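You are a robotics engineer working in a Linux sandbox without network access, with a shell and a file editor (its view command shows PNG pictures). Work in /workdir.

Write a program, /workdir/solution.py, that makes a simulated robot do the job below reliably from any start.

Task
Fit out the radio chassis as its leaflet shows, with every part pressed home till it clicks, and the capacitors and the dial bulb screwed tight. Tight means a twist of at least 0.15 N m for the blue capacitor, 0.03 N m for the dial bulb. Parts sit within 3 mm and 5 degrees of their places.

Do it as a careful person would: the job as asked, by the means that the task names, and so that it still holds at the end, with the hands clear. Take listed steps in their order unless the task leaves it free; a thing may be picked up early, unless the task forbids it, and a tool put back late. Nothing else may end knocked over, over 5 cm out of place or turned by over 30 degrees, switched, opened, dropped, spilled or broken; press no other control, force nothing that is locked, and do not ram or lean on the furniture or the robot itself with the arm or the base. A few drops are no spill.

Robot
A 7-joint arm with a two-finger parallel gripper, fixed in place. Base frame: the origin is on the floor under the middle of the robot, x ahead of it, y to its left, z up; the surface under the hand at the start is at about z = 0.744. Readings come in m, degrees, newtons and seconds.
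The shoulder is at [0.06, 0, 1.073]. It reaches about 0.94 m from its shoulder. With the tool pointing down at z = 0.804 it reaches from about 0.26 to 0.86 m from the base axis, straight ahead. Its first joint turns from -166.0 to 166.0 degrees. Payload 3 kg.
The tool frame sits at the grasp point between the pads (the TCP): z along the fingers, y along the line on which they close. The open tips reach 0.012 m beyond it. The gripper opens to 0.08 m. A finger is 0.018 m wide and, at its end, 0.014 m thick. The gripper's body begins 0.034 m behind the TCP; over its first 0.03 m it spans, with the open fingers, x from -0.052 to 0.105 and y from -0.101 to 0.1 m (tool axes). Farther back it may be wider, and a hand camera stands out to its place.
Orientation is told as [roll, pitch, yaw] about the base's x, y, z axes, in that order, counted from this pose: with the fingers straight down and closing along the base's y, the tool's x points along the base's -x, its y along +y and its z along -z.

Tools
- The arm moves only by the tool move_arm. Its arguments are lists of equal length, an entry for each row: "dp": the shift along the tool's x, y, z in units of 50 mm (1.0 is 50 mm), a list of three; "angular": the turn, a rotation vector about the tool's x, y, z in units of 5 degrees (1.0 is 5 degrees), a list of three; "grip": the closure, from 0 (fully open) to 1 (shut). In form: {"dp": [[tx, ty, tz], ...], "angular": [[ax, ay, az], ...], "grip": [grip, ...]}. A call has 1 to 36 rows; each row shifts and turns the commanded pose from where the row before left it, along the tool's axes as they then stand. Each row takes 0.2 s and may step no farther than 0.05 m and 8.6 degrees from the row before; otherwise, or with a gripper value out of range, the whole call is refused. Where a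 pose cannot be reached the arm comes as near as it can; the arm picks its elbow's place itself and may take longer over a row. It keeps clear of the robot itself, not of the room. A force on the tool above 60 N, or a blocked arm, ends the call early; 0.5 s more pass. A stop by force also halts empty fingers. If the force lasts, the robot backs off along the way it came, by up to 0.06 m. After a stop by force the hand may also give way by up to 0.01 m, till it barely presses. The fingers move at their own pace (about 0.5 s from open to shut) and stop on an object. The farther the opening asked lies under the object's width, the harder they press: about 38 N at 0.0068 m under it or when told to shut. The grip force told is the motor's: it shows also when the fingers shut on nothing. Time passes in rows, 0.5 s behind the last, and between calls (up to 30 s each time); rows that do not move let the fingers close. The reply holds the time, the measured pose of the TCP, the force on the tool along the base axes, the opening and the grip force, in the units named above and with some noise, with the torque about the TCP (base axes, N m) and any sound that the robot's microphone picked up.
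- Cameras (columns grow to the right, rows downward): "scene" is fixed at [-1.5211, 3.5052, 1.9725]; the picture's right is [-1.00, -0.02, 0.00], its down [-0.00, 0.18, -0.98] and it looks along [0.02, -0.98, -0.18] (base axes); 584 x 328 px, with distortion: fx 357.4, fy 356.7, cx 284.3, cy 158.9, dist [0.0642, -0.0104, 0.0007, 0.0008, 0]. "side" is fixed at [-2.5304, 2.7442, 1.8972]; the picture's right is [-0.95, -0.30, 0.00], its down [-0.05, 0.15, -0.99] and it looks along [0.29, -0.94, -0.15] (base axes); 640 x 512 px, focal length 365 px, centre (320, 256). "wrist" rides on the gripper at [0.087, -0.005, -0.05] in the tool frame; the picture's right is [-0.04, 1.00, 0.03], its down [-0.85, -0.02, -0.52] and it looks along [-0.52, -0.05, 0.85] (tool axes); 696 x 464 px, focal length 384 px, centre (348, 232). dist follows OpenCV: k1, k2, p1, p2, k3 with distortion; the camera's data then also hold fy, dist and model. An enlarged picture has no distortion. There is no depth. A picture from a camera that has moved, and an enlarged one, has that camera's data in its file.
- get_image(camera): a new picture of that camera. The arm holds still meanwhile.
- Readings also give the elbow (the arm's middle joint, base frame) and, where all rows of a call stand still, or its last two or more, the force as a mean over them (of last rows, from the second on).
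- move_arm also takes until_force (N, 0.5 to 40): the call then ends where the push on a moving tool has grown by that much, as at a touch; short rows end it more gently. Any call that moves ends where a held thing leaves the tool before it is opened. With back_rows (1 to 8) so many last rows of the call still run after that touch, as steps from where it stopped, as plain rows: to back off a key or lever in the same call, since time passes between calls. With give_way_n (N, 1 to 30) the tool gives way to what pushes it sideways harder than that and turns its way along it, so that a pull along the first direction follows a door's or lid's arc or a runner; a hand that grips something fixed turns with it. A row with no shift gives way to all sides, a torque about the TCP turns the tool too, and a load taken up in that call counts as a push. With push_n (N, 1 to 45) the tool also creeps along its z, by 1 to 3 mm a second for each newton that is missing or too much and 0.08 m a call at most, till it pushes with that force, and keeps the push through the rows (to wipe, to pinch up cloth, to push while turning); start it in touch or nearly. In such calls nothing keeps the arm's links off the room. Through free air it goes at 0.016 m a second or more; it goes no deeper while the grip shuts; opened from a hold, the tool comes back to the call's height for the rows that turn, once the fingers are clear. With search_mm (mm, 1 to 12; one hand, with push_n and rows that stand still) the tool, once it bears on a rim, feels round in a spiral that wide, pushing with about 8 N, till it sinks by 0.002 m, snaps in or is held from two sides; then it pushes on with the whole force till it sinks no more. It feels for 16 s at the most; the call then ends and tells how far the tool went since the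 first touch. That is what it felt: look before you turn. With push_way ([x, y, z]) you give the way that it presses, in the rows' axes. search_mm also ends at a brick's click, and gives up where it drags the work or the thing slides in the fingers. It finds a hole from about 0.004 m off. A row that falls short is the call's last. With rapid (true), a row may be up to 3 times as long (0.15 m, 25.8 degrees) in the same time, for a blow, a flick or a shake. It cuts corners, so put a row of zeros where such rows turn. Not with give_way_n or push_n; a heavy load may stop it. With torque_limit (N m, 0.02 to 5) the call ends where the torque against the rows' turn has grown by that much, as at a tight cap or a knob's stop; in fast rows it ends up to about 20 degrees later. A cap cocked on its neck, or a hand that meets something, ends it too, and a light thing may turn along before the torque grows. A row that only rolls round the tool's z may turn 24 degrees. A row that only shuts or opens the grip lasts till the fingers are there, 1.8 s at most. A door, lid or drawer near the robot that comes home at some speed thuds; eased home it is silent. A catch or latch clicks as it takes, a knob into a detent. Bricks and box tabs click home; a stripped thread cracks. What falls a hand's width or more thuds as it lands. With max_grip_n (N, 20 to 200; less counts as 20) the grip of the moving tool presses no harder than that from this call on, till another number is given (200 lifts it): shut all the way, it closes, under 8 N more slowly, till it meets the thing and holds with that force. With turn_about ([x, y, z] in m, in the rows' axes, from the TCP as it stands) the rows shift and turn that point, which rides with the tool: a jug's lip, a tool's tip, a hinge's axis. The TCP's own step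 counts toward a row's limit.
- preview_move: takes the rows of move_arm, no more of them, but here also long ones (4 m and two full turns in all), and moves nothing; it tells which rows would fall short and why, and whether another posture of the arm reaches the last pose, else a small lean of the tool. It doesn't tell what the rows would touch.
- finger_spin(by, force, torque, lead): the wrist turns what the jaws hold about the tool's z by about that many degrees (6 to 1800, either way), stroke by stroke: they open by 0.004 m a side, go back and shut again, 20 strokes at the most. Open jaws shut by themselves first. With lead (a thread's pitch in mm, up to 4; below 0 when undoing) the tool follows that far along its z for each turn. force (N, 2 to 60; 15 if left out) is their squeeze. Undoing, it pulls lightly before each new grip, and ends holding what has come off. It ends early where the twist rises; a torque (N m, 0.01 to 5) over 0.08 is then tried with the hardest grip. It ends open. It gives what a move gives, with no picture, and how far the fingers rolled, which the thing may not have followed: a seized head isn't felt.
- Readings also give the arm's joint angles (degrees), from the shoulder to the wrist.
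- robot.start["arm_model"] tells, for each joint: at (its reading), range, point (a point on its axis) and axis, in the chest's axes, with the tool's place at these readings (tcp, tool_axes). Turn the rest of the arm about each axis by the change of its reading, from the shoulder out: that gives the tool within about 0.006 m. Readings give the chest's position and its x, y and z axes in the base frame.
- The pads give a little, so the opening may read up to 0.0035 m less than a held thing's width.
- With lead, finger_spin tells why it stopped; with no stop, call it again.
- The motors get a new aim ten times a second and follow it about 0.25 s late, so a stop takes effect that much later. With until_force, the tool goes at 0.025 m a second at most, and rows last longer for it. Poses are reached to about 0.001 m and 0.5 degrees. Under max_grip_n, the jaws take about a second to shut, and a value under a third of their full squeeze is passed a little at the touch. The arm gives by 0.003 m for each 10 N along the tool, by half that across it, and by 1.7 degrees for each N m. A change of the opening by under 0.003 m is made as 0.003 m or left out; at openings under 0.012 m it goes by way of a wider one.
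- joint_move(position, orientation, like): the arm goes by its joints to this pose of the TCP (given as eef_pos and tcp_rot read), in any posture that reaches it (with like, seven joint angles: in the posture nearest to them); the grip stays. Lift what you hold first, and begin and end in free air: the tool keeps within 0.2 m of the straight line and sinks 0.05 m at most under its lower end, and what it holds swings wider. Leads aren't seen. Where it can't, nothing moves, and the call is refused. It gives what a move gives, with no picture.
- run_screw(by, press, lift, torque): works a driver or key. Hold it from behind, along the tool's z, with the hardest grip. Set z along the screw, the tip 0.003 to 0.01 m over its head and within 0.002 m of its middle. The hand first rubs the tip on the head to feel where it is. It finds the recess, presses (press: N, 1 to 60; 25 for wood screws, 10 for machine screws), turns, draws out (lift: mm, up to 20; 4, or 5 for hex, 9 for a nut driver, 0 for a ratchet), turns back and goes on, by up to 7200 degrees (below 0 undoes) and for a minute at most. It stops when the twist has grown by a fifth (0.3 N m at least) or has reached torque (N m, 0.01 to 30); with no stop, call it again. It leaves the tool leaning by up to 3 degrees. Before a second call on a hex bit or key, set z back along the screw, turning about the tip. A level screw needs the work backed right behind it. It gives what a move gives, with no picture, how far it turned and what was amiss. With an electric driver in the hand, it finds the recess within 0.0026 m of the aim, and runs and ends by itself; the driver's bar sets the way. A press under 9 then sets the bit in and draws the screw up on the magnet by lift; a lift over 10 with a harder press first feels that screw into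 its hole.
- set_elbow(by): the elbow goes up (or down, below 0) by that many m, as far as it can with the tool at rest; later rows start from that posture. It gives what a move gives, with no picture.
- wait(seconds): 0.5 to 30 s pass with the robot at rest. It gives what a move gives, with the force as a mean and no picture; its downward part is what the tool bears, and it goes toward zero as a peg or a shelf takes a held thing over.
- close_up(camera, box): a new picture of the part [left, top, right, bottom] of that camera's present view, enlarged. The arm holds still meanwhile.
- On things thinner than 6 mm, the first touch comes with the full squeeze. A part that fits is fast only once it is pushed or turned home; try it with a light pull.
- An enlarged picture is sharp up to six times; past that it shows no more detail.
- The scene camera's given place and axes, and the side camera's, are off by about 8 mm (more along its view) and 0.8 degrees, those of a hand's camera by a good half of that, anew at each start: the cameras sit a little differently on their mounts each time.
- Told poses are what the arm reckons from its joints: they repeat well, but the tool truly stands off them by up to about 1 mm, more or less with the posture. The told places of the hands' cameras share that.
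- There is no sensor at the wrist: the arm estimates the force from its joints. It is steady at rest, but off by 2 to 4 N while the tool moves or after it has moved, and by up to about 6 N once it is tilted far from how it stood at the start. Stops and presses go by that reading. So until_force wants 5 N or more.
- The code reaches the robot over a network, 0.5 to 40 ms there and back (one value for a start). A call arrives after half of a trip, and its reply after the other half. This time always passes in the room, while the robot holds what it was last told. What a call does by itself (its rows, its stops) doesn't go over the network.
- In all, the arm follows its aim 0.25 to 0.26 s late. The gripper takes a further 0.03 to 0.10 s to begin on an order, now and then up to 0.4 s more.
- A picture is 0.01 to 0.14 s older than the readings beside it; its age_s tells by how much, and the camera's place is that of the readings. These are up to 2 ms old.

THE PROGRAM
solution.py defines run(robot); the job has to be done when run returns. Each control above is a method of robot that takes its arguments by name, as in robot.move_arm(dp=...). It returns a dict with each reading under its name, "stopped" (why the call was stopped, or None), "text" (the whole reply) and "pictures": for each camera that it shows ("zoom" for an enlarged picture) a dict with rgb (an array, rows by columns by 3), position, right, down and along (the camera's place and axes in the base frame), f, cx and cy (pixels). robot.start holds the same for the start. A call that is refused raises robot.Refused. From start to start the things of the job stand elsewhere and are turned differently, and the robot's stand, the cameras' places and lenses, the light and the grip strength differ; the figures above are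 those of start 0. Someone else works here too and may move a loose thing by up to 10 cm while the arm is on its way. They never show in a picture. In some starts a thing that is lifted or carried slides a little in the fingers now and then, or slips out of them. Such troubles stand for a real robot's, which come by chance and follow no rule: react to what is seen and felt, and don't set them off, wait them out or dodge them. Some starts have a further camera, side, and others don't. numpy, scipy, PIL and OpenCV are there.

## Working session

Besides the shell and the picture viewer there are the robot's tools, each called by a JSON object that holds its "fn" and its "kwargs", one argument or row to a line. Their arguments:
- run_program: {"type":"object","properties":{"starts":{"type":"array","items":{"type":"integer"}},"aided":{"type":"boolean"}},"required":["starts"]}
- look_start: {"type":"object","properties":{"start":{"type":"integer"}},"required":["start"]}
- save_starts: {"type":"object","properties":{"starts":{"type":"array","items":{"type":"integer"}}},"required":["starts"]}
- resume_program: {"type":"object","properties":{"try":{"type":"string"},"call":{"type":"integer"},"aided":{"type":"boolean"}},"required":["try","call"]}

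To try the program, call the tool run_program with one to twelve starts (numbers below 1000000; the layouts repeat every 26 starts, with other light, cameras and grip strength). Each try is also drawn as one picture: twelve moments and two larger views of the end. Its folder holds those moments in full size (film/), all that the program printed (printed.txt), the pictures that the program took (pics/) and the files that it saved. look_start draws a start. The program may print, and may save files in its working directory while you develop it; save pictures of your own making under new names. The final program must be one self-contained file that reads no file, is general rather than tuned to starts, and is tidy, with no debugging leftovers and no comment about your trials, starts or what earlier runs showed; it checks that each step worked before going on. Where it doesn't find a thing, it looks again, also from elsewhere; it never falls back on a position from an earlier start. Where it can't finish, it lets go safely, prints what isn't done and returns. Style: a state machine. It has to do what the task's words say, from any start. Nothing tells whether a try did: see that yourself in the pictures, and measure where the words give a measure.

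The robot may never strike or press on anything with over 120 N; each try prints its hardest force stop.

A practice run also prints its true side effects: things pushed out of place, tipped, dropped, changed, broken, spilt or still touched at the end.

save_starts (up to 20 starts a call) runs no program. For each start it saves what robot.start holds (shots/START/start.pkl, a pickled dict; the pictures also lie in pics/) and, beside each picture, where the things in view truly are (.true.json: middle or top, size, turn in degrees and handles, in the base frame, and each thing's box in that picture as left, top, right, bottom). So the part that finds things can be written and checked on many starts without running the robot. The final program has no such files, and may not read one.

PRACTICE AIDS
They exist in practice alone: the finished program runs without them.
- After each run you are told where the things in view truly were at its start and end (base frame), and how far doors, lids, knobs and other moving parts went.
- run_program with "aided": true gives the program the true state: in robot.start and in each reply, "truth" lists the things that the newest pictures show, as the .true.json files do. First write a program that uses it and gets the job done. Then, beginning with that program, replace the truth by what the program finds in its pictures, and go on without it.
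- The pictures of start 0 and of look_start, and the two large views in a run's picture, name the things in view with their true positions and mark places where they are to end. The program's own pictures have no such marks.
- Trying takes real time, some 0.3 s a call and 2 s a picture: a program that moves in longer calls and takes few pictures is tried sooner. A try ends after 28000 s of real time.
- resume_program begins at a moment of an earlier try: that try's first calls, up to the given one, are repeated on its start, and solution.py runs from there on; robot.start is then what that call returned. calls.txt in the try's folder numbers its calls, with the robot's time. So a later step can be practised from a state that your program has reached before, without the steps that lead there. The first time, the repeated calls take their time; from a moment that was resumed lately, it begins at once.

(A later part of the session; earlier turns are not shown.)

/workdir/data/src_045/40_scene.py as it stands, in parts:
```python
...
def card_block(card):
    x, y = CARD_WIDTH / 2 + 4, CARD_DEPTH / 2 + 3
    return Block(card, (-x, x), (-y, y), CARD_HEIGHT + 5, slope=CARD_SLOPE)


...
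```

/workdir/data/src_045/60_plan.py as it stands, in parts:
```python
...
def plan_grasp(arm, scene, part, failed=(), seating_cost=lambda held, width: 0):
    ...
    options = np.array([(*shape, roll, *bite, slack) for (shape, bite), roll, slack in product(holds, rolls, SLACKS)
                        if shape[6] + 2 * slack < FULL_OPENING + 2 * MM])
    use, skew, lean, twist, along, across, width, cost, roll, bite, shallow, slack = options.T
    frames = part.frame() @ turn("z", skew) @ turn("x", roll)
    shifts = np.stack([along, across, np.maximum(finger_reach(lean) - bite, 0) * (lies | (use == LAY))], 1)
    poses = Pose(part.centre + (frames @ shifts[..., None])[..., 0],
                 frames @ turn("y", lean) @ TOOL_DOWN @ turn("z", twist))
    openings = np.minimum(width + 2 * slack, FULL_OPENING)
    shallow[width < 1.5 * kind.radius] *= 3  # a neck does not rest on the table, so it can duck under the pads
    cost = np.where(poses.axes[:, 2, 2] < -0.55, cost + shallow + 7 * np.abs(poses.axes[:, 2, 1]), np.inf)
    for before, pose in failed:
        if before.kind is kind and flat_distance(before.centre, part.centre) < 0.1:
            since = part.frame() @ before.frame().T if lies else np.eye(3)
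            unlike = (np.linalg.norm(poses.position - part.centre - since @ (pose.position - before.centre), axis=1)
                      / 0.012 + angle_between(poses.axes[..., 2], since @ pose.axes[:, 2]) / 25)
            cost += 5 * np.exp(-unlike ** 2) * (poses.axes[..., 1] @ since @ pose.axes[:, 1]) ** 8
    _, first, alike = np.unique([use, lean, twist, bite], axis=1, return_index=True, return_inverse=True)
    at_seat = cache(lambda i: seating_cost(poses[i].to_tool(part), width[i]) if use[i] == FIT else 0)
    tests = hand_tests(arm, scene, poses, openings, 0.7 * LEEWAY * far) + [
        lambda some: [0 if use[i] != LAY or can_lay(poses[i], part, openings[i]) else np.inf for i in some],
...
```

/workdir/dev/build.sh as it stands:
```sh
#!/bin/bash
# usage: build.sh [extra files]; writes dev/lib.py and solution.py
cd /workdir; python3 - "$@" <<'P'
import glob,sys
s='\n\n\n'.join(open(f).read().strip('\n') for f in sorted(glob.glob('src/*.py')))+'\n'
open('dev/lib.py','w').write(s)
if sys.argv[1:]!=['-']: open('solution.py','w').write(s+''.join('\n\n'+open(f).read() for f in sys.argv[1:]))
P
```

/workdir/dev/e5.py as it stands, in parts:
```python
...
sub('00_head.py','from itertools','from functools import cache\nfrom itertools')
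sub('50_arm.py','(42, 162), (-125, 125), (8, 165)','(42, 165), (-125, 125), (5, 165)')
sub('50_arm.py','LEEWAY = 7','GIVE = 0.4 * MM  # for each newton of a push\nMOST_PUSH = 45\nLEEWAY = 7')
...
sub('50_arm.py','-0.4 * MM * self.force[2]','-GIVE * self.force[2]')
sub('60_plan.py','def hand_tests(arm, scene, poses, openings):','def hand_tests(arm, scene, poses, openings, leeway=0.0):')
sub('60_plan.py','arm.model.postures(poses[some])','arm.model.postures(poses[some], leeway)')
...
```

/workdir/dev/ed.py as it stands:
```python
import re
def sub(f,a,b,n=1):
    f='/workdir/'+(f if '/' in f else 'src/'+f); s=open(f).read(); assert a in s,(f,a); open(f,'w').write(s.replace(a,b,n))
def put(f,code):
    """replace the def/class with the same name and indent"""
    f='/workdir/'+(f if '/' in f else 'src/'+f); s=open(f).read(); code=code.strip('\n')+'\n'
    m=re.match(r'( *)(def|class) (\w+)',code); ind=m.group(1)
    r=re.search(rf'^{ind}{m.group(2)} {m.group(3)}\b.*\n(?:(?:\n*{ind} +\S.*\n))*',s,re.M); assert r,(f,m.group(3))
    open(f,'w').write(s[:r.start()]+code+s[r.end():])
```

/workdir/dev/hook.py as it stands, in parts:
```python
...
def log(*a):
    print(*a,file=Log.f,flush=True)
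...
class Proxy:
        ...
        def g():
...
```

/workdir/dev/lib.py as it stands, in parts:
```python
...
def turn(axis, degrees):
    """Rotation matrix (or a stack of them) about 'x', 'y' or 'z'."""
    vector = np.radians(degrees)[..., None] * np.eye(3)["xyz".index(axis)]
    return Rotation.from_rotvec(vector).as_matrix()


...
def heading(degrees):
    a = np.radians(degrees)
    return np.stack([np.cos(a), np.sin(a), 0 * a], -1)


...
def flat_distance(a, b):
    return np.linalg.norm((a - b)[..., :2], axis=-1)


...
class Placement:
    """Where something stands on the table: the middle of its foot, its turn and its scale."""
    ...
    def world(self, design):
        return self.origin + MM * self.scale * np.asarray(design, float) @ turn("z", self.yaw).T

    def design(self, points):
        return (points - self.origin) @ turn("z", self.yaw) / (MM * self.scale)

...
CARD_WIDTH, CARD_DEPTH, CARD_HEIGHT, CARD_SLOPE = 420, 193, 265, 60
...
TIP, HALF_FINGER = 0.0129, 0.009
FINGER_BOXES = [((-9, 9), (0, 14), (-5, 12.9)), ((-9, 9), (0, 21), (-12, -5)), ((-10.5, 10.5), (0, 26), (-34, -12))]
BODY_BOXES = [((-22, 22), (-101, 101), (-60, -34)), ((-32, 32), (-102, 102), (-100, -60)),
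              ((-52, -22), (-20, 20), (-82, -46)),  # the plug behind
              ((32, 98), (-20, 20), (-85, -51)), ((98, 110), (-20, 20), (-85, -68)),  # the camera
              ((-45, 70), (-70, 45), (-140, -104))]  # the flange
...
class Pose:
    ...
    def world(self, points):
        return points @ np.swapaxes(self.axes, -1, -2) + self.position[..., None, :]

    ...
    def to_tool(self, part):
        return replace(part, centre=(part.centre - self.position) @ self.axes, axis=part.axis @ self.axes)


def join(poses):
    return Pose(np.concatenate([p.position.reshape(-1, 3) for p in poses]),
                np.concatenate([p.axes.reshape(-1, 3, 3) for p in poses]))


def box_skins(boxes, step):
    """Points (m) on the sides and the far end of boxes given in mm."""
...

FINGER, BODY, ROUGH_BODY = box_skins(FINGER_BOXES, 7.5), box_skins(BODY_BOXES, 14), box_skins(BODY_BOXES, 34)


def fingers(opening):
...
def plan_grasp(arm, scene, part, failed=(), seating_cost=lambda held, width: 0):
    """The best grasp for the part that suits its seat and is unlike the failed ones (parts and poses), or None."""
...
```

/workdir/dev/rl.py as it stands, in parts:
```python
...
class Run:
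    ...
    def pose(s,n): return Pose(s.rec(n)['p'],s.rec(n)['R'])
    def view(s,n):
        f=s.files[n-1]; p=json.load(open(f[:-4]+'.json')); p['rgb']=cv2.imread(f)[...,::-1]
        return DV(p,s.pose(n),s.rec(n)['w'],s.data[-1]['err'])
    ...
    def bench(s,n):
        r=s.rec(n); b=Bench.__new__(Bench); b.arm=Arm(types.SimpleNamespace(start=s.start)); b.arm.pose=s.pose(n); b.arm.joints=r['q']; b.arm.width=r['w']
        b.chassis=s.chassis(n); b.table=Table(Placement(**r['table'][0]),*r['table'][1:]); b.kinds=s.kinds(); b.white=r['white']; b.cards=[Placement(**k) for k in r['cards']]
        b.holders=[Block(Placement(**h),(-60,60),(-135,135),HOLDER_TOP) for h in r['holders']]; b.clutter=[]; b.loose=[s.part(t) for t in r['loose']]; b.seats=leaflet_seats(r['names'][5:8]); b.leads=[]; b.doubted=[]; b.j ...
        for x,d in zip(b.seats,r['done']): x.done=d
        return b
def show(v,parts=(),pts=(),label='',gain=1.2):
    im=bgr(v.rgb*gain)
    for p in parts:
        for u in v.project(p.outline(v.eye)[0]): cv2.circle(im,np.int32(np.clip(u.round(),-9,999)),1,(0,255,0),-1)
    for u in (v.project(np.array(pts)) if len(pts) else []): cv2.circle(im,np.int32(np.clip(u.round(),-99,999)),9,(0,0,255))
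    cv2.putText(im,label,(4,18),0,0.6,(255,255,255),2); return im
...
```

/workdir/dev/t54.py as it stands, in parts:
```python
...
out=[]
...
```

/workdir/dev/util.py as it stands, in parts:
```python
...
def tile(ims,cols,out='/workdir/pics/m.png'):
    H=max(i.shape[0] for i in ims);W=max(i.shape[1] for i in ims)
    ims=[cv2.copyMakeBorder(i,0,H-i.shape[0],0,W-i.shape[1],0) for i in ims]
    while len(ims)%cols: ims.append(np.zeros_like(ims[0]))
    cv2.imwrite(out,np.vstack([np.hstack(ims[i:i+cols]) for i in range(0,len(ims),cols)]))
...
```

View /workdir/pics/m.png

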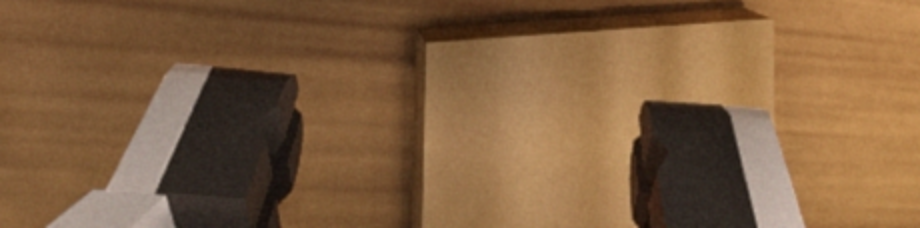

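```bash
cd /workdir/dev && export OMP_NUM_THREADS=1 && python3 - <<'E'
from ed import *
sub('50_arm.py',"FINGER_BOXES = [((-9, 9), (0, 14), (-5, 12.9)), ((-9, 9), (0, 21), (-12, -5)), ((-10.5, 10.5), (0, 26), (-34, -12))]",
"FINGER_BOXES = [((-9, 9), (0, 26), (-5, 12.9)), ((-10.5, 10.5), (0, 26), (-34, -12))]")
sub('50_arm.py',"box_skins(BODY_BOXES, 34)\n","box_skins(BODY_BOXES, 34)\nFINGER[:, 1] *= np.interp(FINGER[:, 2], (-0.02, TIP), (1, 14 / 26))  # a finger tapers toward its tip\n")
E
./build.sh - ; cat > t69.py <<'E'
from rl import *
import lib
NEW=lib.FINGER.copy(); OLD=box_skins([((-9, 9), (0, 14), (-5, 12.9)), ((-10.5, 10.5), (0, 26), (-34, -5))],7.5)
print(len(NEW),len(OLD))
L={}
for d in sorted(glob.glob('/workdir/runs/0[34]*_start*')):
    if os.path.exists(d+'/log.pkl') and '044' not in d: L[int(d.split('start')[-1])%26]=d
for k in sorted(L)[int(sys.argv[1])::2]:
    R=Run(L[k]); n=next(i+1 for i,r in enumerate(R.data) if r['state']=='read'); b=R.bench(n); sc=b.scene; out=[]
    for p in b.loose:
        c=[]
        for F in (OLD,NEW):
            lib.FINGER=F; g=lib.plan_grasp(b.arm,sc,p); c.append((g.cost if g else 99, g and abs(np.degrees(np.arcsin(np.clip(g.pose.to_tool(p).axis[1],-1,1))))))
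        if max(c[0][0],c[1][0])>15 or abs(c[0][0]-c[1][0])>2: out.append(f"{p.kind.name} {c[0][0]:.1f}/{c[0][1] or 0:.0f}->{c[1][0]:.1f}/{c[1][1] or 0:.0f}")
    print(k,L[k].split('/')[-1],'; '.join(out),flush=True)
E
(python3 t69.py 0 > /tmp/a0.txt 2>&1 &  python3 t69.py 1 > /tmp/a1.txt 2>&1; wait); sort -n /tmp/a0.txt /tmp/a1.txt | cut -c1-220
```

```text
0 041_start130 gold valve 15.4/59->15.4/59
1 041_start131 
2 041_start132 glass valve 99.0/0->99.0/0
3 045_start211 screening can 16.4/0->16.7/0; glass valve 17.3/15->17.3/15
4 042_start134 
5 045_start213 
6 041_start136 gold valve 16.5/45->16.5/45
7 045_start215 
8 041_start138 glass valve 16.3/83->16.3/83
9 042_start139 
10 040_start114 
11 042_start141 
12 045_start220 
13 045_start221 
14 038_start92 
15 041_start145 
16 040_start120 coil 14.6/90->15.1/83
17 040_start121 
18 045_start174 
19 042_start149 dial bulb 16.8/90->16.8/90; capacitor 18.2/45->18.2/45
20 043_start20 
21 043_start21 dial bulb 17.2/30->17.2/30; glass valve 99.0/0->99.0/0; glass valve 99.0/0->99.0/0
22 045_start74 
23 043_start23 screening can 16.7/60->16.7/60; glass valve 15.8/0->15.8/0
24 045_start76 coil 29.0/59->29.0/59; red valve 17.6/59->17.3/59; glass valve 15.5/15->14.5/30
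25 043_start25 
124 118
124 118
```

```bash
cd /workdir/dev && export OMP_NUM_THREADS=1 && python3 t67.py 2>&1 | cut -c1-200 | sed -n 6,22p; cat > t70.py <<'E'
from rl import *
for name in ('043_start24','044_start50','045_start76'):
    R=Run(name); b=R.bench(50); print([(c.origin.round(3),round(c.yaw,1),round(c.scale,3),c.world([-210,-96.5,0]).round(3)) for c in b.cards])
v=R.view(200); c=b.cards[1]
tile([show(v,[],c.world([[-214,-99.5,0],[-214,-50,0],[-214,-70,51],[-150,-99.5,0]])),show(R.view(201),[],c.world([[-214,-99.5,0],[-214,-50,0],[-214,-70,51],[-150,-99.5,0]]))],2)
E
python3 t70.py
```

```text
options 31332 pass each [ 1968  1956  7614  1728 10694]
0 25.0 c18.2 skew-57 tilt37 at[-0.  3. 17.] open65 [0.  1.7 1.6 3.5 0. ] tip3@[ 9. 32. 13.] [-241.  -64.   17.] body4
0 25.3 c17.7 skew-59 tilt46 at[-3.  3. 16.] open72 [0.  7.4 0.  0.3 0. ] tip6@[ 9. 56. -5.] [-221.  -86.   34.] body10
0 25.4 c18.2 skew-57 tilt37 at[-0.  3. 17.] open72 [0.  1.7 1.9 3.5 0. ] tip4@[ 9. 56. -5.] [-219.  -85.   26.] body4
0 25.4 c18.2 skew57 tilt37 at[ 0. -3. 17.] open65 [0.  2.1 1.6 3.5 0. ] tip3@[ -9. -32.  13.] [-241.  -64.   17.] body4
0 25.7 c18.2 skew57 tilt37 at[ 0. -3. 17.] open72 [0.  2.1 1.9 3.5 0. ] tip4@[ -9. -56.  -5.] [-219.  -85.   26.] body4
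0 26.3 c17.7 skew-59 tilt46 at[-3.  3. 16.] open65 [0.  7.4 1.  0.3 0. ] tip4@[-3. 32. 13.] [-245.  -72.   14.] body10
1 18.5 c15.8 skew-76 tilt47 at[-7. -0. 12.] open67 [0.  2.7 inf 0.  0. ] tip2@[ -9. -34.  13.] [-307.  -63.    4.] body11
1 19.7 c14.9 skew-83 tilt45 at[-7. -0. 12.] open67 [0.  1.8 inf 3.  0. ] tip-1@[-10.  57. -12.] [-213.  -70.   39.] body5
1 19.7 c14.9 skew-83 tilt45 at[-7. -0. 12.] open74 [0.  1.8 inf 3.  0. ] tip-4@[-10.  60. -12.] [-210.  -70.   39.] body5
1 20.4 c13.4 skew-83 tilt45 at[-4. -0. 10.] open67 [0.  2.4 inf 4.6 0. ] tip-2@[ -4.  59. -19.] [-211.  -70.   46.] body3
1 20.4 c13.4 skew-83 tilt45 at[-4. -0. 10.] open74 [0.  2.4 inf 4.6 0. ] tip-4@[-10.  60. -12.] [-209.  -69.   36.] body3
1 21.6 c14.8 skew-76 tilt47 at[-10.   0.  10.] open67 [0.  5.9 inf 1.  0. ] tip2@[-10.  59. -19.] [-215.  -72.   52.] body8
1 26.7 c17.5 skew-57 tilt47 at[-10.   1.  10.] open68 [0.  4.8 inf 4.3 0. ] tip1@[ 10.  57. -12.] [-214.  -83.   32.] body4
1 26.7 c17.5 skew-57 tilt47 at[-10.   1.  10.] open75 [0.  4.8 inf 4.3 0. ] tip-1@[ 9. 58. -5.] [-213.  -78.   26.] body4
1 27.0 c17.2 skew57 tilt37 at[ 8. -1. 11.] open68 [0.  7.7 inf 2.1 0. ] tip-1@[-10. -57. -12.] [-213.  -80.   32.] body6
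1 27.0 c17.2 skew57 tilt37 at[ 8. -1. 11.] open75 [0.  7.7 inf 2.1 0. ] tip-2@[ -9. -58.  -5.] [-212.  -77.   25.] body6
[(array([ 1.11 , -0.311,  0.746]), np.float64(-141.9), np.float64(0.976), array([ 1.214, -0.11 ,  0.746])), (array([ 0.619, -0.657,  0.746]), np.float64(-145.9), np.float64(0.94), array([ 0.732, -0.471,  0.746]))]
[(array([ 1.11 , -0.31 ,  0.746]), np.float64(-141.9), np.float64(0.976), array([ 1.214, -0.109,  0.746])), (array([ 0.62 , -0.656,  0.746]), np.float64(-145.9), np.float64(0.94), array([ 0.732, -0.47 ,  0.746]))]
[(array([ 1.111, -0.312,  0.746]), np.float64(-142.4), np.float64(0.988), array([ 1.217, -0.11 ,  0.746])), (array([ 0.622, -0.656,  0.746]), np.float64(-146.4), np.float64(0.94), array([ 0.736, -0.471,  0.746]))]
```

View /workdir/pics/m.png

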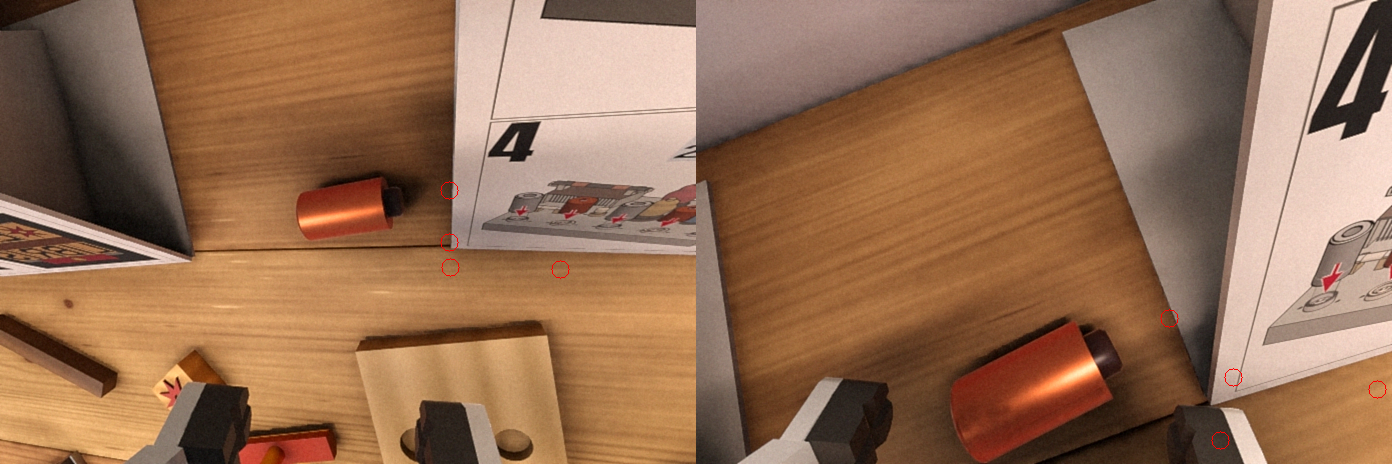

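```bash
cd /workdir/dev && export OMP_NUM_THREADS=1 && python3 - <<'E'
from ed import *
sub('40_scene.py',"x, y = CARD_WIDTH / 2 + 4, CARD_DEPTH / 2 + 3","x, y = CARD_WIDTH / 2, CARD_DEPTH / 2")
sub('60_plan.py',"""so it can duck under the pads
""","""so it can duck under the pads
    shallow *= 1 + np.isin(np.abs(skew), (30, 45, 60)) * np.abs(lean) / 20  # a pad's corner slips off a rim
    shallow += 500 * np.maximum(np.abs(heading(roll) * heading(skew))[:, 1] * width / 2 - bite, 0)  # one pad is higher
""")
E
./build.sh - ; python3 t67.py 2>&1 | cut -c1-200 | sed -n 6,16p; (python3 t69.py 0 > /tmp/a0.txt 2>&1 &  python3 t69.py 1 > /tmp/a1.txt 2>&1; wait); sort -n /tmp/a0.txt /tmp/a1.txt | cut -c1-220 | grep '>'
cat > t71.py <<'E'
from rl import *
# card estimate against truth
for d in sorted(glob.glob('/workdir/runs/04[012]*_start*')):
    R=Run(d); T={}
    for r in R.data:
        for t in r['truth']:
            if 'leaflet' in t['name']: T.setdefault(t['name'],t)
    out=[]
    for k in R.data[-1]['cards']:
        c=Placement(**k)
        if not T: continue
        t=min(T.values(),key=lambda t:flat_distance(np.array(t['centre']),c.origin))
        if flat_distance(np.array(t['centre']),c.origin)>0.1: continue
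        if not out and d.endswith('109'): print(t)
        yaw=t.get('yaw',t.get('turn')); sz=np.array(t['size'])
        cs=[np.array(t['centre'])+turn('z',yaw)@(sz*[sx/2,-.5,-.5]) for sx in (-1,1)]
        out.append([(np.abs(c.design(p)[:2])-[210,96.5]).round().tolist() for p in cs])
    print(d[-12:],out)
E
python3 t71.py 2>&1 | cut -c1-250 | head -30
```

```text
options 31332 pass each [ 2860  1956  8270  2558 10694]
0 21.8 c15.7 skew-83 tilt45 at[-7. -0. 12.] open67 [0.  1.8 3.  1.3 0. ] tip2@[ -4.  59. -19.] [-212.  -70.   50.] body7
0 21.9 c13.4 skew-83 tilt45 at[-4. -0. 10.] open67 [0.  2.4 3.8 2.4 0. ] tip1@[ -4.  59. -19.] [-211.  -70.   46.] body6
0 26.1 c14.7 skew-83 tilt45 at[-10.  -0.  10.] open67 [0.  3.1 4.4 3.9 0. ] tip1@[-10.  59. -19.] [-211.  -71.   45.] body4
0 30.6 c24.6 skew-57 tilt37 at[-0.  3. 17.] open72 [0.  1.7 0.8 3.5 0. ] tip6@[ 9. 36. 13.] [-238.  -66.   16.] body4
0 31.0 c24.6 skew57 tilt37 at[ 0. -3. 17.] open72 [0.  2.1 0.8 3.5 0. ] tip6@[ -9. -36.  13.] [-238.  -66.   16.] body4
0 31.4 c24.6 skew-57 tilt37 at[-0.  3. 17.] open65 [0.  1.7 1.6 3.5 0. ] tip3@[ 9. 32. 13.] [-241.  -64.   17.] body4
0 31.5 c23.9 skew-59 tilt46 at[-3.  3. 16.] open72 [0.  7.4 0.  0.3 0. ] tip7@[ 9. 36. 13.] [-237.  -65.   23.] body10
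0 31.8 c24.6 skew57 tilt37 at[ 0. -3. 17.] open65 [0.  2.1 1.6 3.5 0. ] tip3@[ -9. -32.  13.] [-241.  -64.   17.] body4
0 32.5 c23.9 skew-59 tilt46 at[-3.  3. 16.] open65 [0.  7.4 1.  0.3 0. ] tip4@[-3. 32. 13.] [-245.  -72.   14.] body10
0 36.5 c23.8 skew57 tilt37 at[ 8. -1. 11.] open68 [0.  7.7 3.  2.1 0. ] tip2@[-10. -57. -12.] [-213.  -80.   32.] body6
0 041_start130 gold valve 16.1/45->16.1/45
2 041_start132 glass valve 99.0/0->99.0/0
3 045_start211 glass valve 17.3/15->17.3/15
5 045_start213 capacitor 15.2/45->15.2/45
6 041_start136 gold valve 16.4/45->16.4/45
8 041_start138 glass valve 16.4/90->16.4/90
16 040_start120 coil 14.6/90->15.1/83; glass valve 15.0/45->15.0/45
17 040_start121 red valve 15.3/60->15.3/60
19 042_start149 dial bulb 15.6/90->15.6/90; capacitor 18.7/45->18.7/45
21 043_start21 dial bulb 18.2/60->18.2/60; glass valve 99.0/0->99.0/0; glass valve 99.0/0->99.0/0
23 043_start23 screening can 17.6/60->17.6/60; glass valve 15.8/0->15.8/0
24 045_start76 coil 35.1/59->34.4/57; red valve 18.0/59->17.7/59; glass valve 15.5/15->15.1/30
{'name': 'radio leaflet', 'centre': [0.88, 0.239, 0.874], 'size': [0.436, 0.2, 0.276], 'yaw': -82.0, 'tilt': 0, 'foot_top_z': [0.736, 1.012]}
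040_start109 [[[4.0, -0.0], [2.0, 0.0]], [[-14.0, -4.0], [6.0, -3.0]]]
040_start114 [[[-12.0, 1.0], [2.0, -6.0]], [[3.0, -0.0], [2.0, -0.0]]]
040_start117 [[[-5.0, 2.0], [3.0, -3.0]], [[3.0, -1.0], [4.0, 1.0]]]
040_start120 [[[1.0, 1.0], [3.0, -2.0]], [[-18.0, -2.0], [2.0, -6.0]]]
040_start121 [[[4.0, -3.0], [3.0, 4.0]]]
040_start122 [[[3.0, -7.0], [3.0, 3.0]], [[-6.0, -8.0], [7.0, -6.0]]]
041_start130 [[[-0.0, -1.0], [2.0, -0.0]], [[-8.0, -8.0], [5.0, -1.0]]]
041_start131 [[[-18.0, 1.0], [4.0, -4.0]], [[3.0, 0.0], [2.0, 2.0]]]
041_start132 [[[-14.0, 0.0], [5.0, -4.0]], [[1.0, -1.0], [-0.0, 2.0]]]
041_start136 [[[6.0, -6.0], [-2.0, 2.0]], [[-3.0, -4.0], [3.0, -3.0]]]
041_start137 [[[-8.0, -1.0], [4.0, -1.0]], [[2.0, -6.0], [-1.0, 1.0]]]
041_start138 [[[-7.0, -1.0], [5.0, -6.0]], [[4.0, 1.0], [-1.0, 4.0]]]
041_start143 [[[-5.0, 2.0], [2.0, -3.0]], [[4.0, -1.0], [3.0, 1.0]]]
041_start145 [[[-8.0, 0.0], [4.0, -4.0]], [[4.0, -1.0], [3.0, 2.0]]]
042_start133 [[[-11.0, 4.0], [7.0, -3.0]], [[3.0, -1.0], [3.0, -0.0]]]
042_start134 [[[2.0, 3.0], [4.0, -2.0]], [[-14.0, 2.0], [5.0, -3.0]]]
042_start135 [[[5.0, 1.0], [0.0, 0.0]], [[-13.0, -1.0], [4.0, -2.0]]]
042_start139 [[[-5.0, 0.0], [3.0, -7.0]], [[4.0, -1.0], [5.0, -1.0]]]
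042_start141 [[[7.0, 1.0], [-2.0, 2.0]], [[-21.0, 2.0], [3.0, -4.0]]]
042_start142 [[[2.0, -3.0], [2.0, -1.0]], [[-12.0, 1.0], [1.0, -4.0]]]
042_start149 [[[2.0, -1.0], [2.0, 4.0]], [[-13.0, -1.0], [7.0, -3.0]]]
042_start163 [[[-12.0, -2.0], [4.0, -2.0]], [[2.0, 2.0], [4.0, 2.0]]]
```

```bash
cd /workdir && dev/build.sh dev/hook.py && awk 'length>120' src/*.py | head
```

```text
(no output)
```

{"fn": "run_program", "kwargs": {
  "starts": [102,128,208,209,210,212,214,216]
}}

```text
start 102: the program ran to its end; ended at 2045 s after 1266 calls; force stops 0; side effects: none; picture: runs/046_start102/film.png
truly, at the start (base frame, m): radio chassis middle [0.392, -0.449, 0.794], turned -143.0 degrees; red valve middle [0.627, -0.497, 0.761], turned -33.0 degrees; grey valve middle [0.457, -0.193, 0.761], turned 40.0 degrees; gold valve middle [0.688, -0.358, 0.794], turned -133.0 degrees; small glass valve middle [0.574, -0.478, 0.756], turned -47.0 degrees; small glass valve middle [0.439, -0.602, 0.756], turned 89.0 degrees; screening can middle [0.307, -0.323, 0.761], turned -107.0 degrees; screening can middle [0.359, -0.762, 0.761], turned -150.0 degrees; copper coil middle [0.806, -0.469, 0.761], turned -139.0 degrees; copper coil middle [0.533, -0.554, 0.761], turned 40.0 degrees; blue capacitor middle [0.389, -0.63, 0.759], turned -180.0 degrees; blue capacitor middle [0.222, -0.522, 0.759], turned 121.0 degrees; white fuse middle [0.218, -0.674, 0.773], turned -148.0 degrees; black aerial rod middle [0.247, -0.716, 0.773], turned 34.0 degrees; parts holder middle [0.189, -0.631, 0.761], turned -146.0 degrees; radio leaflet middle [0.621, -0.658, 0.872], turned -146.0 degrees
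truly, at the end (base frame, m): radio chassis middle [0.391, -0.449, 0.794], turned -143.0 degrees; red valve middle [0.436, -0.489, 0.832], turned 19.0 degrees; grey valve middle [0.393, -0.523, 0.832], turned -85.0 degrees; gold valve middle [0.387, -0.451, 0.832], turned -139.0 degrees; small glass valve middle [0.259, -0.473, 0.819], turned 115.0 degrees; small glass valve middle [0.355, -0.401, 0.819], turned 118.0 degrees; screening can middle [0.45, -0.328, 0.82], turned -163.0 degrees; screening can middle [0.355, -0.401, 0.82], turned 174.0 degrees; screening can middle [0.259, -0.473, 0.82], turned 101.0 degrees; copper coil middle [0.307, -0.437, 0.821], turned -154.0 degrees; copper coil middle [0.403, -0.364, 0.821], turned 16.0 degrees; blue capacitor middle [0.294, -0.522, 0.825], turned -122.0 degrees; blue capacitor middle [0.34, -0.487, 0.825], turned -126.0 degrees; dial bulb middle [0.432, -0.417, 0.807], turned -81.0 degrees; white fuse middle [0.479, -0.381, 0.804], turned 37.0 degrees; black aerial rod middle [0.506, -0.437, 0.842], turned -143.0 degrees
red valve: the fingers have not shut on it
press: the part does not click
All parts are fitted.

start 128: the program ran to its end; ended at 2011 s after 1240 calls; force stops 0; side effects: none; picture: runs/046_start128/film.png
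truly, at the start (base frame, m): radio chassis middle [0.392, -0.449, 0.794], turned -143.0 degrees; red valve middle [0.627, -0.497, 0.761], turned -33.0 degrees; grey valve middle [0.457, -0.193, 0.761], turned 40.0 degrees; gold valve middle [0.688, -0.358, 0.794], turned -133.0 degrees; small glass valve middle [0.574, -0.477, 0.756], turned -47.0 degrees; small glass valve middle [0.666, -0.229, 0.756], turned -86.0 degrees; screening can middle [0.143, -0.442, 0.761], turned 49.0 degrees; screening can middle [0.307, -0.323, 0.761], turned -107.0 degrees; screening can middle [0.359, -0.762, 0.761], turned -150.0 degrees; copper coil middle [0.534, -0.554, 0.761], turned 40.0 degrees; blue capacitor middle [0.39, -0.63, 0.759], turned -180.0 degrees; blue capacitor middle [0.222, -0.522, 0.759], turned 122.0 degrees; dial bulb middle [0.255, -0.788, 0.752], turned -77.0 degrees; white fuse middle [0.219, -0.674, 0.773], turned -148.0 degrees; black aerial rod middle [0.247, -0.716, 0.773], turned 34.0 degrees; parts holder middle [0.189, -0.631, 0.761], turned -146.0 degrees
truly, at the end (base frame, m): radio chassis middle [0.392, -0.449, 0.794], turned -143.0 degrees; red valve middle [0.437, -0.49, 0.832], turned -154.0 degrees; grey valve middle [0.394, -0.523, 0.832], turned -80.0 degrees; gold valve middle [0.388, -0.452, 0.832], turned -127.0 degrees; small glass valve middle [0.259, -0.473, 0.819], turned -160.0 degrees; small glass valve middle [0.355, -0.401, 0.819], turned 167.0 degrees; screening can middle [0.451, -0.328, 0.82], turned -154.0 degrees; screening can middle [0.356, -0.401, 0.82], turned -139.0 degrees; screening can middle [0.26, -0.473, 0.82], turned 115.0 degrees; copper coil middle [0.308, -0.437, 0.821], turned -129.0 degrees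; copper coil middle [0.403, -0.365, 0.821], turned 169.0 degrees; blue capacitor middle [0.294, -0.522, 0.825], turned -72.0 degrees; blue capacitor middle [0.341, -0.487, 0.825], turned 4.0 degrees; dial bulb middle [0.433, -0.418, 0.807], turned 51.0 degrees; white fuse middle [0.48, -0.382, 0.804], turned -143.0 degrees; black aerial rod middle [0.507, -0.437, 0.842], turned 37.0 degrees
press: the part does not click
All parts are fitted.

start 208: the program ran to its end; ended at 1982 s after 1275 calls; force stops 0; side effects: none; picture: runs/046_start208/film.png
truly, at the start (base frame, m): radio chassis middle [0.62, -0.012, 0.793], turned -87.0 degrees; red valve middle [0.452, 0.069, 0.76], turned 167.0 degrees; gold valve middle [0.762, 0.104, 0.76], turned -32.0 degrees; grey valve middle [0.784, 0.256, 0.76], turned -124.0 degrees; small glass valve middle [0.524, 0.195, 0.78], turned 4.0 degrees; small glass valve middle [0.467, 0.314, 0.754], turned 96.0 degrees; small glass valve middle [0.542, 0.326, 0.754], turned 120.0 degrees; screening can middle [0.841, -0.391, 0.76], turned -166.0 degrees; screening can middle [0.796, -0.159, 0.76], turned 119.0 degrees; screening can middle [0.808, -0.281, 0.76], turned -112.0 degrees; copper coil middle [0.332, 0.068, 0.76], turned -97.0 degrees; copper coil middle [0.76, 0.012, 0.76], turned 158.0 degrees; blue capacitor middle [0.468, -0.083, 0.758], turned -139.0 degrees; white fuse middle [0.664, -0.266, 0.772], turned 95.0 degrees; black aerial rod middle [0.715, -0.262, 0.772], turned 95.0 degrees; letter e block middle [0.472, 0.4, 0.756], turned -130.0 degrees
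truly, at the end (base frame, m): radio chassis middle [0.589, -0.01, 0.793], turned -89.0 degrees; red valve middle [0.649, 0.001, 0.831], turned -116.0 degrees; gold valve middle [0.65, -0.053, 0.831], turned 69.0 degrees; grey valve middle [0.589, -0.015, 0.831], turned -174.0 degrees; small glass valve middle [0.527, 0.109, 0.818], turned -60.0 degrees; small glass valve middle [0.531, -0.132, 0.818], turned -122.0 degrees; small glass valve middle [0.529, -0.011, 0.818], turned -165.0 degrees; screening can middle [0.527, 0.109, 0.819], turned 18.0 degrees; screening can middle [0.529, -0.011, 0.819], turned 28.0 degrees; screening can middle [0.531, -0.132, 0.819], turned -51.0 degrees; copper coil middle [0.528, 0.049, 0.82], turned -30.0 degrees; copper coil middle [0.53, -0.071, 0.82], turned -143.0 degrees; blue capacitor middle [0.59, -0.074, 0.824], turned 14.0 degrees; blue capacitor middle [0.591, -0.133, 0.824], turned 141.0 degrees; dial bulb middle [0.588, 0.041, 0.806], turned -146.0 degrees; white fuse middle [0.587, 0.102, 0.803], turned 91.0 degrees
gold valve: the fingers have not shut on it
gold valve: the fingers have not shut on it
insert: stopped in row 6: the held thing left the tool; the commanded pose is now the measured one
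press: the part does not click
press: the part does not click
All parts are fitted.

start 209: the program ran to its end; ended at 2153 s after 1464 calls; force stops 1, the hardest at 60 N; side effects: none; picture: runs/046_start209/film.png
truly, at the start (base frame, m): radio chassis middle [0.648, 0.054, 0.794], turned -73.0 degrees; grey valve middle [0.504, 0.275, 0.761], turned -106.0 degrees; gold valve middle [0.778, 0.137, 0.761], turned -118.0 degrees; screening can middle [0.614, -0.304, 0.761], turned -6.0 degrees; screening can middle [0.412, -0.221, 0.761], turned -68.0 degrees; screening can middle [0.81, -0.292, 0.761], turned -158.0 degrees; blue capacitor middle [0.481, -0.071, 0.759], turned 140.0 degrees; blue capacitor middle [0.721, -0.336, 0.759], turned 153.0 degrees; dial bulb middle [0.42, -0.141, 0.752], turned 154.0 degrees; white fuse middle [0.714, -0.183, 0.772], turned 96.0 degrees; black aerial rod middle [0.764, -0.178, 0.773], turned 96.0 degrees; parts holder middle [0.662, -0.188, 0.76], turned -84.0 degrees
truly, at the end (base frame, m): radio chassis middle [0.647, 0.053, 0.794], turned -73.0 degrees; red valve middle [0.701, 0.081, 0.831], turned -142.0 degrees; grey valve middle [0.717, 0.029, 0.831], turned -137.0 degrees; gold valve middle [0.648, 0.049, 0.831], turned -80.0 degrees; small glass valve middle [0.59, 0.036, 0.819], turned -130.0 degrees; small glass valve middle [0.624, -0.079, 0.819], turned 177.0 degrees; small glass valve middle [0.555, 0.15, 0.819], turned -113.0 degrees; screening can middle [0.555, 0.151, 0.819], turned 40.0 degrees; screening can middle [0.59, 0.036, 0.819], turned -102.0 degrees; screening can middle [0.624, -0.079, 0.819], turned -91.0 degrees; copper coil middle [0.607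, -0.021, 0.82], turned -153.0 degrees; copper coil middle [0.572, 0.093, 0.82], turned 116.0 degrees; blue capacitor middle [0.665, -0.008, 0.824], turned 2.0 degrees; blue capacitor middle [0.682, -0.063, 0.824], turned -13.0 degrees; dial bulb middle [0.632, 0.102, 0.806], turned 151.0 degrees; white fuse middle [0.615, 0.158, 0.804], turned 107.0 degrees
press: the part does not click
press: the part does not click
All parts are fitted.

start 210: the program ran to its end; ended at 1994 s after 1258 calls; force stops 0; side effects: none; picture: runs/046_start210/film.png
truly, at the start (base frame, m): radio chassis middle [0.42, 0.546, 0.782], turned -48.0 degrees; red valve middle [0.256, 0.486, 0.748], turned 180.0 degrees; grey valve middle [0.202, 0.716, 0.782], turned -166.0 degrees; screening can middle [0.777, 0.309, 0.748], turned -117.0 degrees; copper coil middle [0.154, 0.787, 0.747], turned -75.0 degrees; blue capacitor middle [0.656, 0.23, 0.745], turned -19.0 degrees; blue capacitor middle [0.518, 0.386, 0.745], turned 52.0 degrees; white fuse middle [0.673, 0.412, 0.76], turned 136.0 degrees; black aerial rod middle [0.709, 0.45, 0.76], turned 136.0 degrees
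truly, at the end (base frame, m): radio chassis middle [0.401, 0.531, 0.782], turned -52.0 degrees; red valve middle [0.443, 0.578, 0.821], turned 74.0 degrees; grey valve middle [0.478, 0.534, 0.821], turned 143.0 degrees; gold valve middle [0.404, 0.527, 0.821], turned 59.0 degrees; small glass valve middle [0.429, 0.394, 0.808], turned 103.0 degrees; small glass valve middle [0.276, 0.591, 0.808], turned 8.0 degrees; small glass valve middle [0.352, 0.493, 0.808], turned -25.0 degrees; screening can middle [0.275, 0.591, 0.809], turned 84.0 degrees; screening can middle [0.352, 0.493, 0.809], turned 76.0 degrees; screening can middle [0.428, 0.394, 0.809], turned 120.0 degrees; copper coil middle [0.314, 0.542, 0.81], turned 54.0 degrees; copper coil middle [0.39, 0.443, 0.81], turned -38.0 degrees; blue capacitor middle [0.442, 0.479, 0.814], turned -30.0 degrees; blue capacitor middle [0.479, 0.431, 0.814], turned -85.0 degrees; dial bulb middle [0.368, 0.573, 0.795], turned 180.0 degrees; white fuse middle [0.331, 0.622, 0.792], turned -52.0 degrees
capacitor: it is not seen between the fingers
pick: the hand met something
pick: stopped in row 5: the held thing left the tool; the commanded pose is now the measured one
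All parts are fitted.

start 212: the program ran to its end; ended at 1944 s after 1242 calls; force stops 0; side effects: none; picture: runs/046_start212/film.png
truly, at the start (base frame, m): radio chassis middle [0.499, -0.413, 0.781], turned 51.0 degrees; red valve middle [0.35, -0.171, 0.747], turned 151.0 degrees; gold valve middle [0.702, -0.231, 0.781], turned 92.0 degrees; grey valve middle [0.367, -0.28, 0.747], turned 150.0 degrees; small glass valve middle [0.294, -0.192, 0.741], turned 168.0 degrees; small glass valve middle [0.584, -0.026, 0.741], turned 152.0 degrees; small glass valve middle [0.537, -0.046, 0.741], turned -58.0 degrees; screening can middle [0.326, -0.787, 0.747], turned 120.0 degrees; screening can middle [0.319, -0.315, 0.747], turned 110.0 degrees; screening can middle [0.141, -0.364, 0.747], turned 61.0 degrees; copper coil middle [0.386, -0.109, 0.746], turned 23.0 degrees; copper coil middle [0.622, -0.241, 0.77], turned 133.0 degrees; blue capacitor middle [0.202, -0.638, 0.744], turned -32.0 degrees; blue capacitor middle [0.273, -0.404, 0.744], turned 161.0 degrees; dial bulb middle [0.202, -0.45, 0.737], turned -175.0 degrees; white fuse middle [0.386, -0.631, 0.759], turned 54.0 degrees
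truly, at the end (base frame, m): radio chassis middle [0.499, -0.413, 0.781], turned 50.0 degrees; red valve middle [0.443, -0.382, 0.82], turned -159.0 degrees; gold valve middle [0.479, -0.338, 0.82], turned 65.0 degrees; grey valve middle [0.502, -0.409, 0.82], turned -118.0 degrees; small glass valve middle [0.467, -0.55, 0.807], turned 107.0 degrees; small glass valve middle [0.627, -0.356, 0.807], turned -115.0 degrees; small glass valve middle [0.547, -0.454, 0.807], turned -143.0 degrees; screening can middle [0.467, -0.55, 0.808], turned -139.0 degrees; screening can middle [0.547, -0.453, 0.808], turned -85.0 degrees; screening can middle [0.627, -0.356, 0.808], turned 168.0 degrees; copper coil middle [0.587, -0.405, 0.809], turned 176.0 degrees; copper coil middle [0.507, -0.502, 0.809], turned -176.0 degrees; blue capacitor middle [0.541, -0.362, 0.813], turned 100.0 degrees; blue capacitor middle [0.58, -0.315, 0.813], turned 125.0 degrees; dial bulb middle [0.464, -0.455, 0.794], turned 60.0 degrees; white fuse middle [0.425, -0.503, 0.791], turned -130.0 degrees
fuse: the fingers have not shut on it
screening can: it is not seen between the fingers
press: the part does not click
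pick: stopped in row 5: the held thing left the tool; the commanded pose is now the measured one
All parts are fitted.

start 214: the program ran to its end; ended at 2132 s after 1371 calls; force stops 1, the hardest at 77 N; side effects: none; picture: runs/046_start214/film.png
truly, at the start (base frame, m): radio chassis middle [0.627, 0.053, 0.794], turned -79.0 degrees; grey valve middle [0.756, 0.175, 0.76], turned -143.0 degrees; screening can middle [0.44, -0.022, 0.76], turned 24.0 degrees; screening can middle [0.642, -0.325, 0.76], turned 10.0 degrees; blue capacitor middle [0.808, -0.247, 0.758], turned -79.0 degrees; blue capacitor middle [0.527, -0.248, 0.758], turned -152.0 degrees; dial bulb middle [0.507, -0.122, 0.751], turned 65.0 degrees; white fuse middle [0.755, -0.162, 0.772], turned 102.0 degrees; black aerial rod middle [0.805, -0.152, 0.772], turned 102.0 degrees; parts holder middle [0.703, -0.173, 0.76], turned -78.0 degrees
truly, at the end (base frame, m): radio chassis middle [0.626, 0.052, 0.794], turned -79.0 degrees; red valve middle [0.684, 0.075, 0.832], turned -42.0 degrees; gold valve middle [0.694, 0.021, 0.832], turned -42.0 degrees; grey valve middle [0.626, 0.048, 0.832], turned -103.0 degrees; small glass valve middle [0.565, 0.04, 0.819], turned -140.0 degrees; small glass valve middle [0.542, 0.161, 0.819], turned 118.0 degrees; small glass valve middle [0.589, -0.08, 0.819], turned -153.0 degrees; screening can middle [0.542, 0.161, 0.82], turned -110.0 degrees; screening can middle [0.565, 0.04, 0.82], turned -121.0 degrees; screening can middle [0.589, -0.08, 0.82], turned -162.0 degrees; copper coil middle [0.554, 0.101, 0.821], turned -73.0 degrees; copper coil middle [0.577, -0.02, 0.821], turned -97.0 degrees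; blue capacitor middle [0.65, -0.07, 0.825], turned 90.0 degrees; blue capacitor middle [0.638, -0.012, 0.825], turned -160.0 degrees; dial bulb middle [0.615, 0.104, 0.807], turned -150.0 degrees; white fuse middle [0.604, 0.163, 0.804], turned 101.0 degrees
set_down: stopped in row 13: the held thing left the tool; the commanded pose is now the measured one
pick: stopped in row 4: the held thing left the tool; the commanded pose is now the measured one
pick: stopped in row 4: the held thing left the tool; the commanded pose is now the measured one
insert: stopped in row 3: the held thing left the tool; the commanded pose is now the measured one
press: the part does not click
press: the part does not click
press: the part does not click
press: the part does not click
press: the part does not click
All parts are fitted.

start 216: the program ran to its end; ended at 2255 s after 1426 calls; force stops 0; side effects: none; picture: runs/046_start216/film.png
truly, at the start (base frame, m): radio chassis middle [0.587, -0.012, 0.783], turned -90.0 degrees; red valve middle [0.676, 0.423, 0.75], turned -78.0 degrees; grey valve middle [0.599, 0.327, 0.783], turned -41.0 degrees; gold valve middle [0.551, 0.234, 0.75], turned -35.0 degrees; small glass valve middle [0.454, 0.103, 0.744], turned 83.0 degrees; small glass valve middle [0.759, 0.138, 0.744], turned 146.0 degrees; screening can middle [0.461, -0.139, 0.75], turned -91.0 degrees; screening can middle [0.417, -0.046, 0.75], turned -23.0 degrees; copper coil middle [0.651, 0.326, 0.772], turned -117.0 degrees; copper coil middle [0.44, 0.243, 0.75], turned -138.0 degrees; blue capacitor middle [0.743, -0.097, 0.748], turned 176.0 degrees; white fuse middle [0.687, -0.251, 0.762], turned 89.0 degrees; black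 aerial rod middle [0.738, -0.251, 0.762], turned 89.0 degrees; letter e block middle [0.463, 0.422, 0.746], turned -101.0 degrees; letter b block middle [0.593, 0.411, 0.747], turned -80.0 degrees
truly, at the end (base frame, m): radio chassis middle [0.557, -0.012, 0.783], turned -91.0 degrees; red valve middle [0.617, -0.002, 0.82], turned 14.0 degrees; grey valve middle [0.616, -0.056, 0.82], turned -128.0 degrees; gold valve middle [0.556, -0.017, 0.82], turned -115.0 degrees; small glass valve middle [0.494, -0.131, 0.808], turned 158.0 degrees; small glass valve middle [0.497, -0.011, 0.808], turned -93.0 degrees; small glass valve middle [0.499, 0.109, 0.808], turned -64.0 degrees; screening can middle [0.499, 0.109, 0.809], turned -40.0 degrees; screening can middle [0.497, -0.011, 0.809], turned 29.0 degrees; screening can middle [0.494, -0.131, 0.809], turned 127.0 degrees; copper coil middle [0.498, 0.049, 0.81], turned 162.0 degrees; copper coil middle [0.495, -0.071, 0.81], turned -92.0 degrees; blue capacitor middle [0.555, -0.076, 0.813], turned 152.0 degrees; blue capacitor middle [0.554, -0.134, 0.813], turned 107.0 degrees; dial bulb middle [0.558, 0.039, 0.796], turned 178.0 degrees; white fuse middle [0.559, 0.098, 0.793], turned 89.0 degrees
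insert: stopped in row 4: the held thing left the tool; the commanded pose is now the measured one
pick: the hand met something
pick: the hand met something
check: the part is not seen in its seat
choose: the hand does not get at the glass valve
All parts are fitted.
```

```bash
cd /workdir; cd dev; export OMP_NUM_THREADS=1; python3 grasps.py 046 | grep -v "^("; cd ..; for s in 209 214; do echo "== $s"; grep -n -B5 -A3 "above\|60 N\|force on the tool" runs/046_start$s/log.txt | cut -c1-250 | head -14; done; echo "== 216"; grep -n "SETBACK\|MAKE_ROOM\|SURVEY" runs/046_start216/log.txt | cut -c1-160 | head
```

```text
046_start102 red valve 2 16.4 -59.0 -11.0 -9.0 10.0 59.7 0.0 miss
046_start208 gold valve 2 14.9 -59.0 6.0 3.0 8.1 60.2 0.0 miss
046_start208 gold valve 2 15.9 59.0 -6.0 10.0 8.1 59.8 0.0 miss
046_start210 capacitor 2 11.6 90.0 -0.0 -0.0 8.9 70.1 None met
046_start216 aerial rod 0 5.1 0.0 -0.0 -0.0 1.9 9.4 None met
046_start216 aerial rod 0 10.0 0.0 20.0 -0.0 5.6 9.4 None met
== 209
422-[1804s #1217 p283 cpu88] INSPECT coil
423-   saw coil s0.45 tilt 0 at [0.416 0.318 0.775]
424-   grasp coil use0 c0.4 skew0 lean90 roll0 at [-0.  0. 22.] w29.9 open44 xyz [0.416 0.318 0.775]
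425-[1815s #1224 p285 cpu89] PICK coil
426-   sight pick coil s0.47 tilt 0 at [0.416 0.318 0.775] off [ 0.1  0.1 -0.1]
427:      #1231 move_arm {} [415.5 318.5 798.5] F [0.3, 0.5, 1.7] T [-0.1, 0.03, 0.1] w 0.0288 | mean force: [-0.37, -0.16, 5.3] / stopped in row 1: the force on the tool passed its limit at 60 N (the readings are from after the stop); the commanded 
428-[1824s #1232 p286 cpu89] INSERT coil
429-   held coil s0.67 tilt 0 at [ 0.606 -0.023  0.925] | prior coil s0.45 tilt 0 at [ 0.606 -0.023  0.924] slid 0.4
430-   chassis True moved [0.  0.2 0.2] 0.11 err []
== 214
515-      #1136 move_arm {'push_n': 18} [588.6 -79.6 844.8] F [-3.9, 3.3, 18.4] T [-0.53, 0.07, -0.01] w 0.0299 | mean force: [-3.78, 3.11, 17.09]
516-      #1137 move_arm {'push_n': 26} [588.7 -79.5 844.7] F [-2.3, 3.3, 27.0] T [-0.56, 0.3, 0.01] w 0.0299 | mean force: [-3.0, 2.96, 25.93]
517-      #1138 move_arm {'push_n': 34} [589.1 -79.6 844.9] F [-8.5, 4.3, 38.6] T [-0.56, -0.08, 0.0] w 0.0299 | mean force: [-5.35, 3.59, 34.49]
518-      #1139 move_arm {'push_n': 41} [589.5 -79.6 844.9] F [-5.8, 1.0, 41.7] T [0.28, 0.03, -0.07] w 0.0299 | mean force: [-5.76, 3.08, 40.75]
519-      #1140 move_arm {'push_n': 45} [589.6 -79.6 844.9] F [-7.3, 2.5, 47.1] T [0.17, 0.41, -0.02] w 0.0299 | mean force: [-6.74, 2.4, 45.2]
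520:      #1141 move_arm {'until_force': 7} [589.8 -79.8 844.9] F [-2.2, 0.5, 6.8] T [-0.15, 0.17, -0.07] w 0.0299 | stopped in row 2: the force on the tool passed its limit at 77 N (the readings are from after the stop); the commanded pose is now th
521-   !! SETBACK the part does not click [ 0.59  -0.08   0.845] [-16.  20.   7. 131.  -1.  28. -52.]
522-[1824s #1141 p223 cpu73] RECOVER screening can
523-[1828s #1144 p223 cpu73] INSERT screening can
== 216
2:[26s #20 p6 cpu3] SURVEY dial bulb
71:[382s #240 p62 cpu41] MAKE_ROOM aerial rod
88:   !! SETBACK stopped in row 4: the held thing left the tool; the commanded pose is now the measured one [ 0.737 -0.251  0.869] [ -30.   45.   12.   82.  -10
104:   !! SETBACK the hand met something [ 0.741 -0.268  0.776] [-22.  56.   1.  77.  -2.  48. -34.]
113:   !! SETBACK the hand met something [ 0.742 -0.269  0.777] [-33.  52.  12.  93.   9.  21. -49.]
346:   !! SETBACK the part is not seen in its seat [0.605 0.113 0.949] [-21.  26.  36. 104. -11.  77. -53.]
400:[1527s #911 p193 cpu109] MAKE_ROOM glass valve
444:   !! SETBACK the hand does not get at the glass valve [0.727 0.071 0.888] [ -0.  35.  10.  96. -20.  54. -66.]
448:[1694s #1021 p214 cpu130] MAKE_ROOM glass valve
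```

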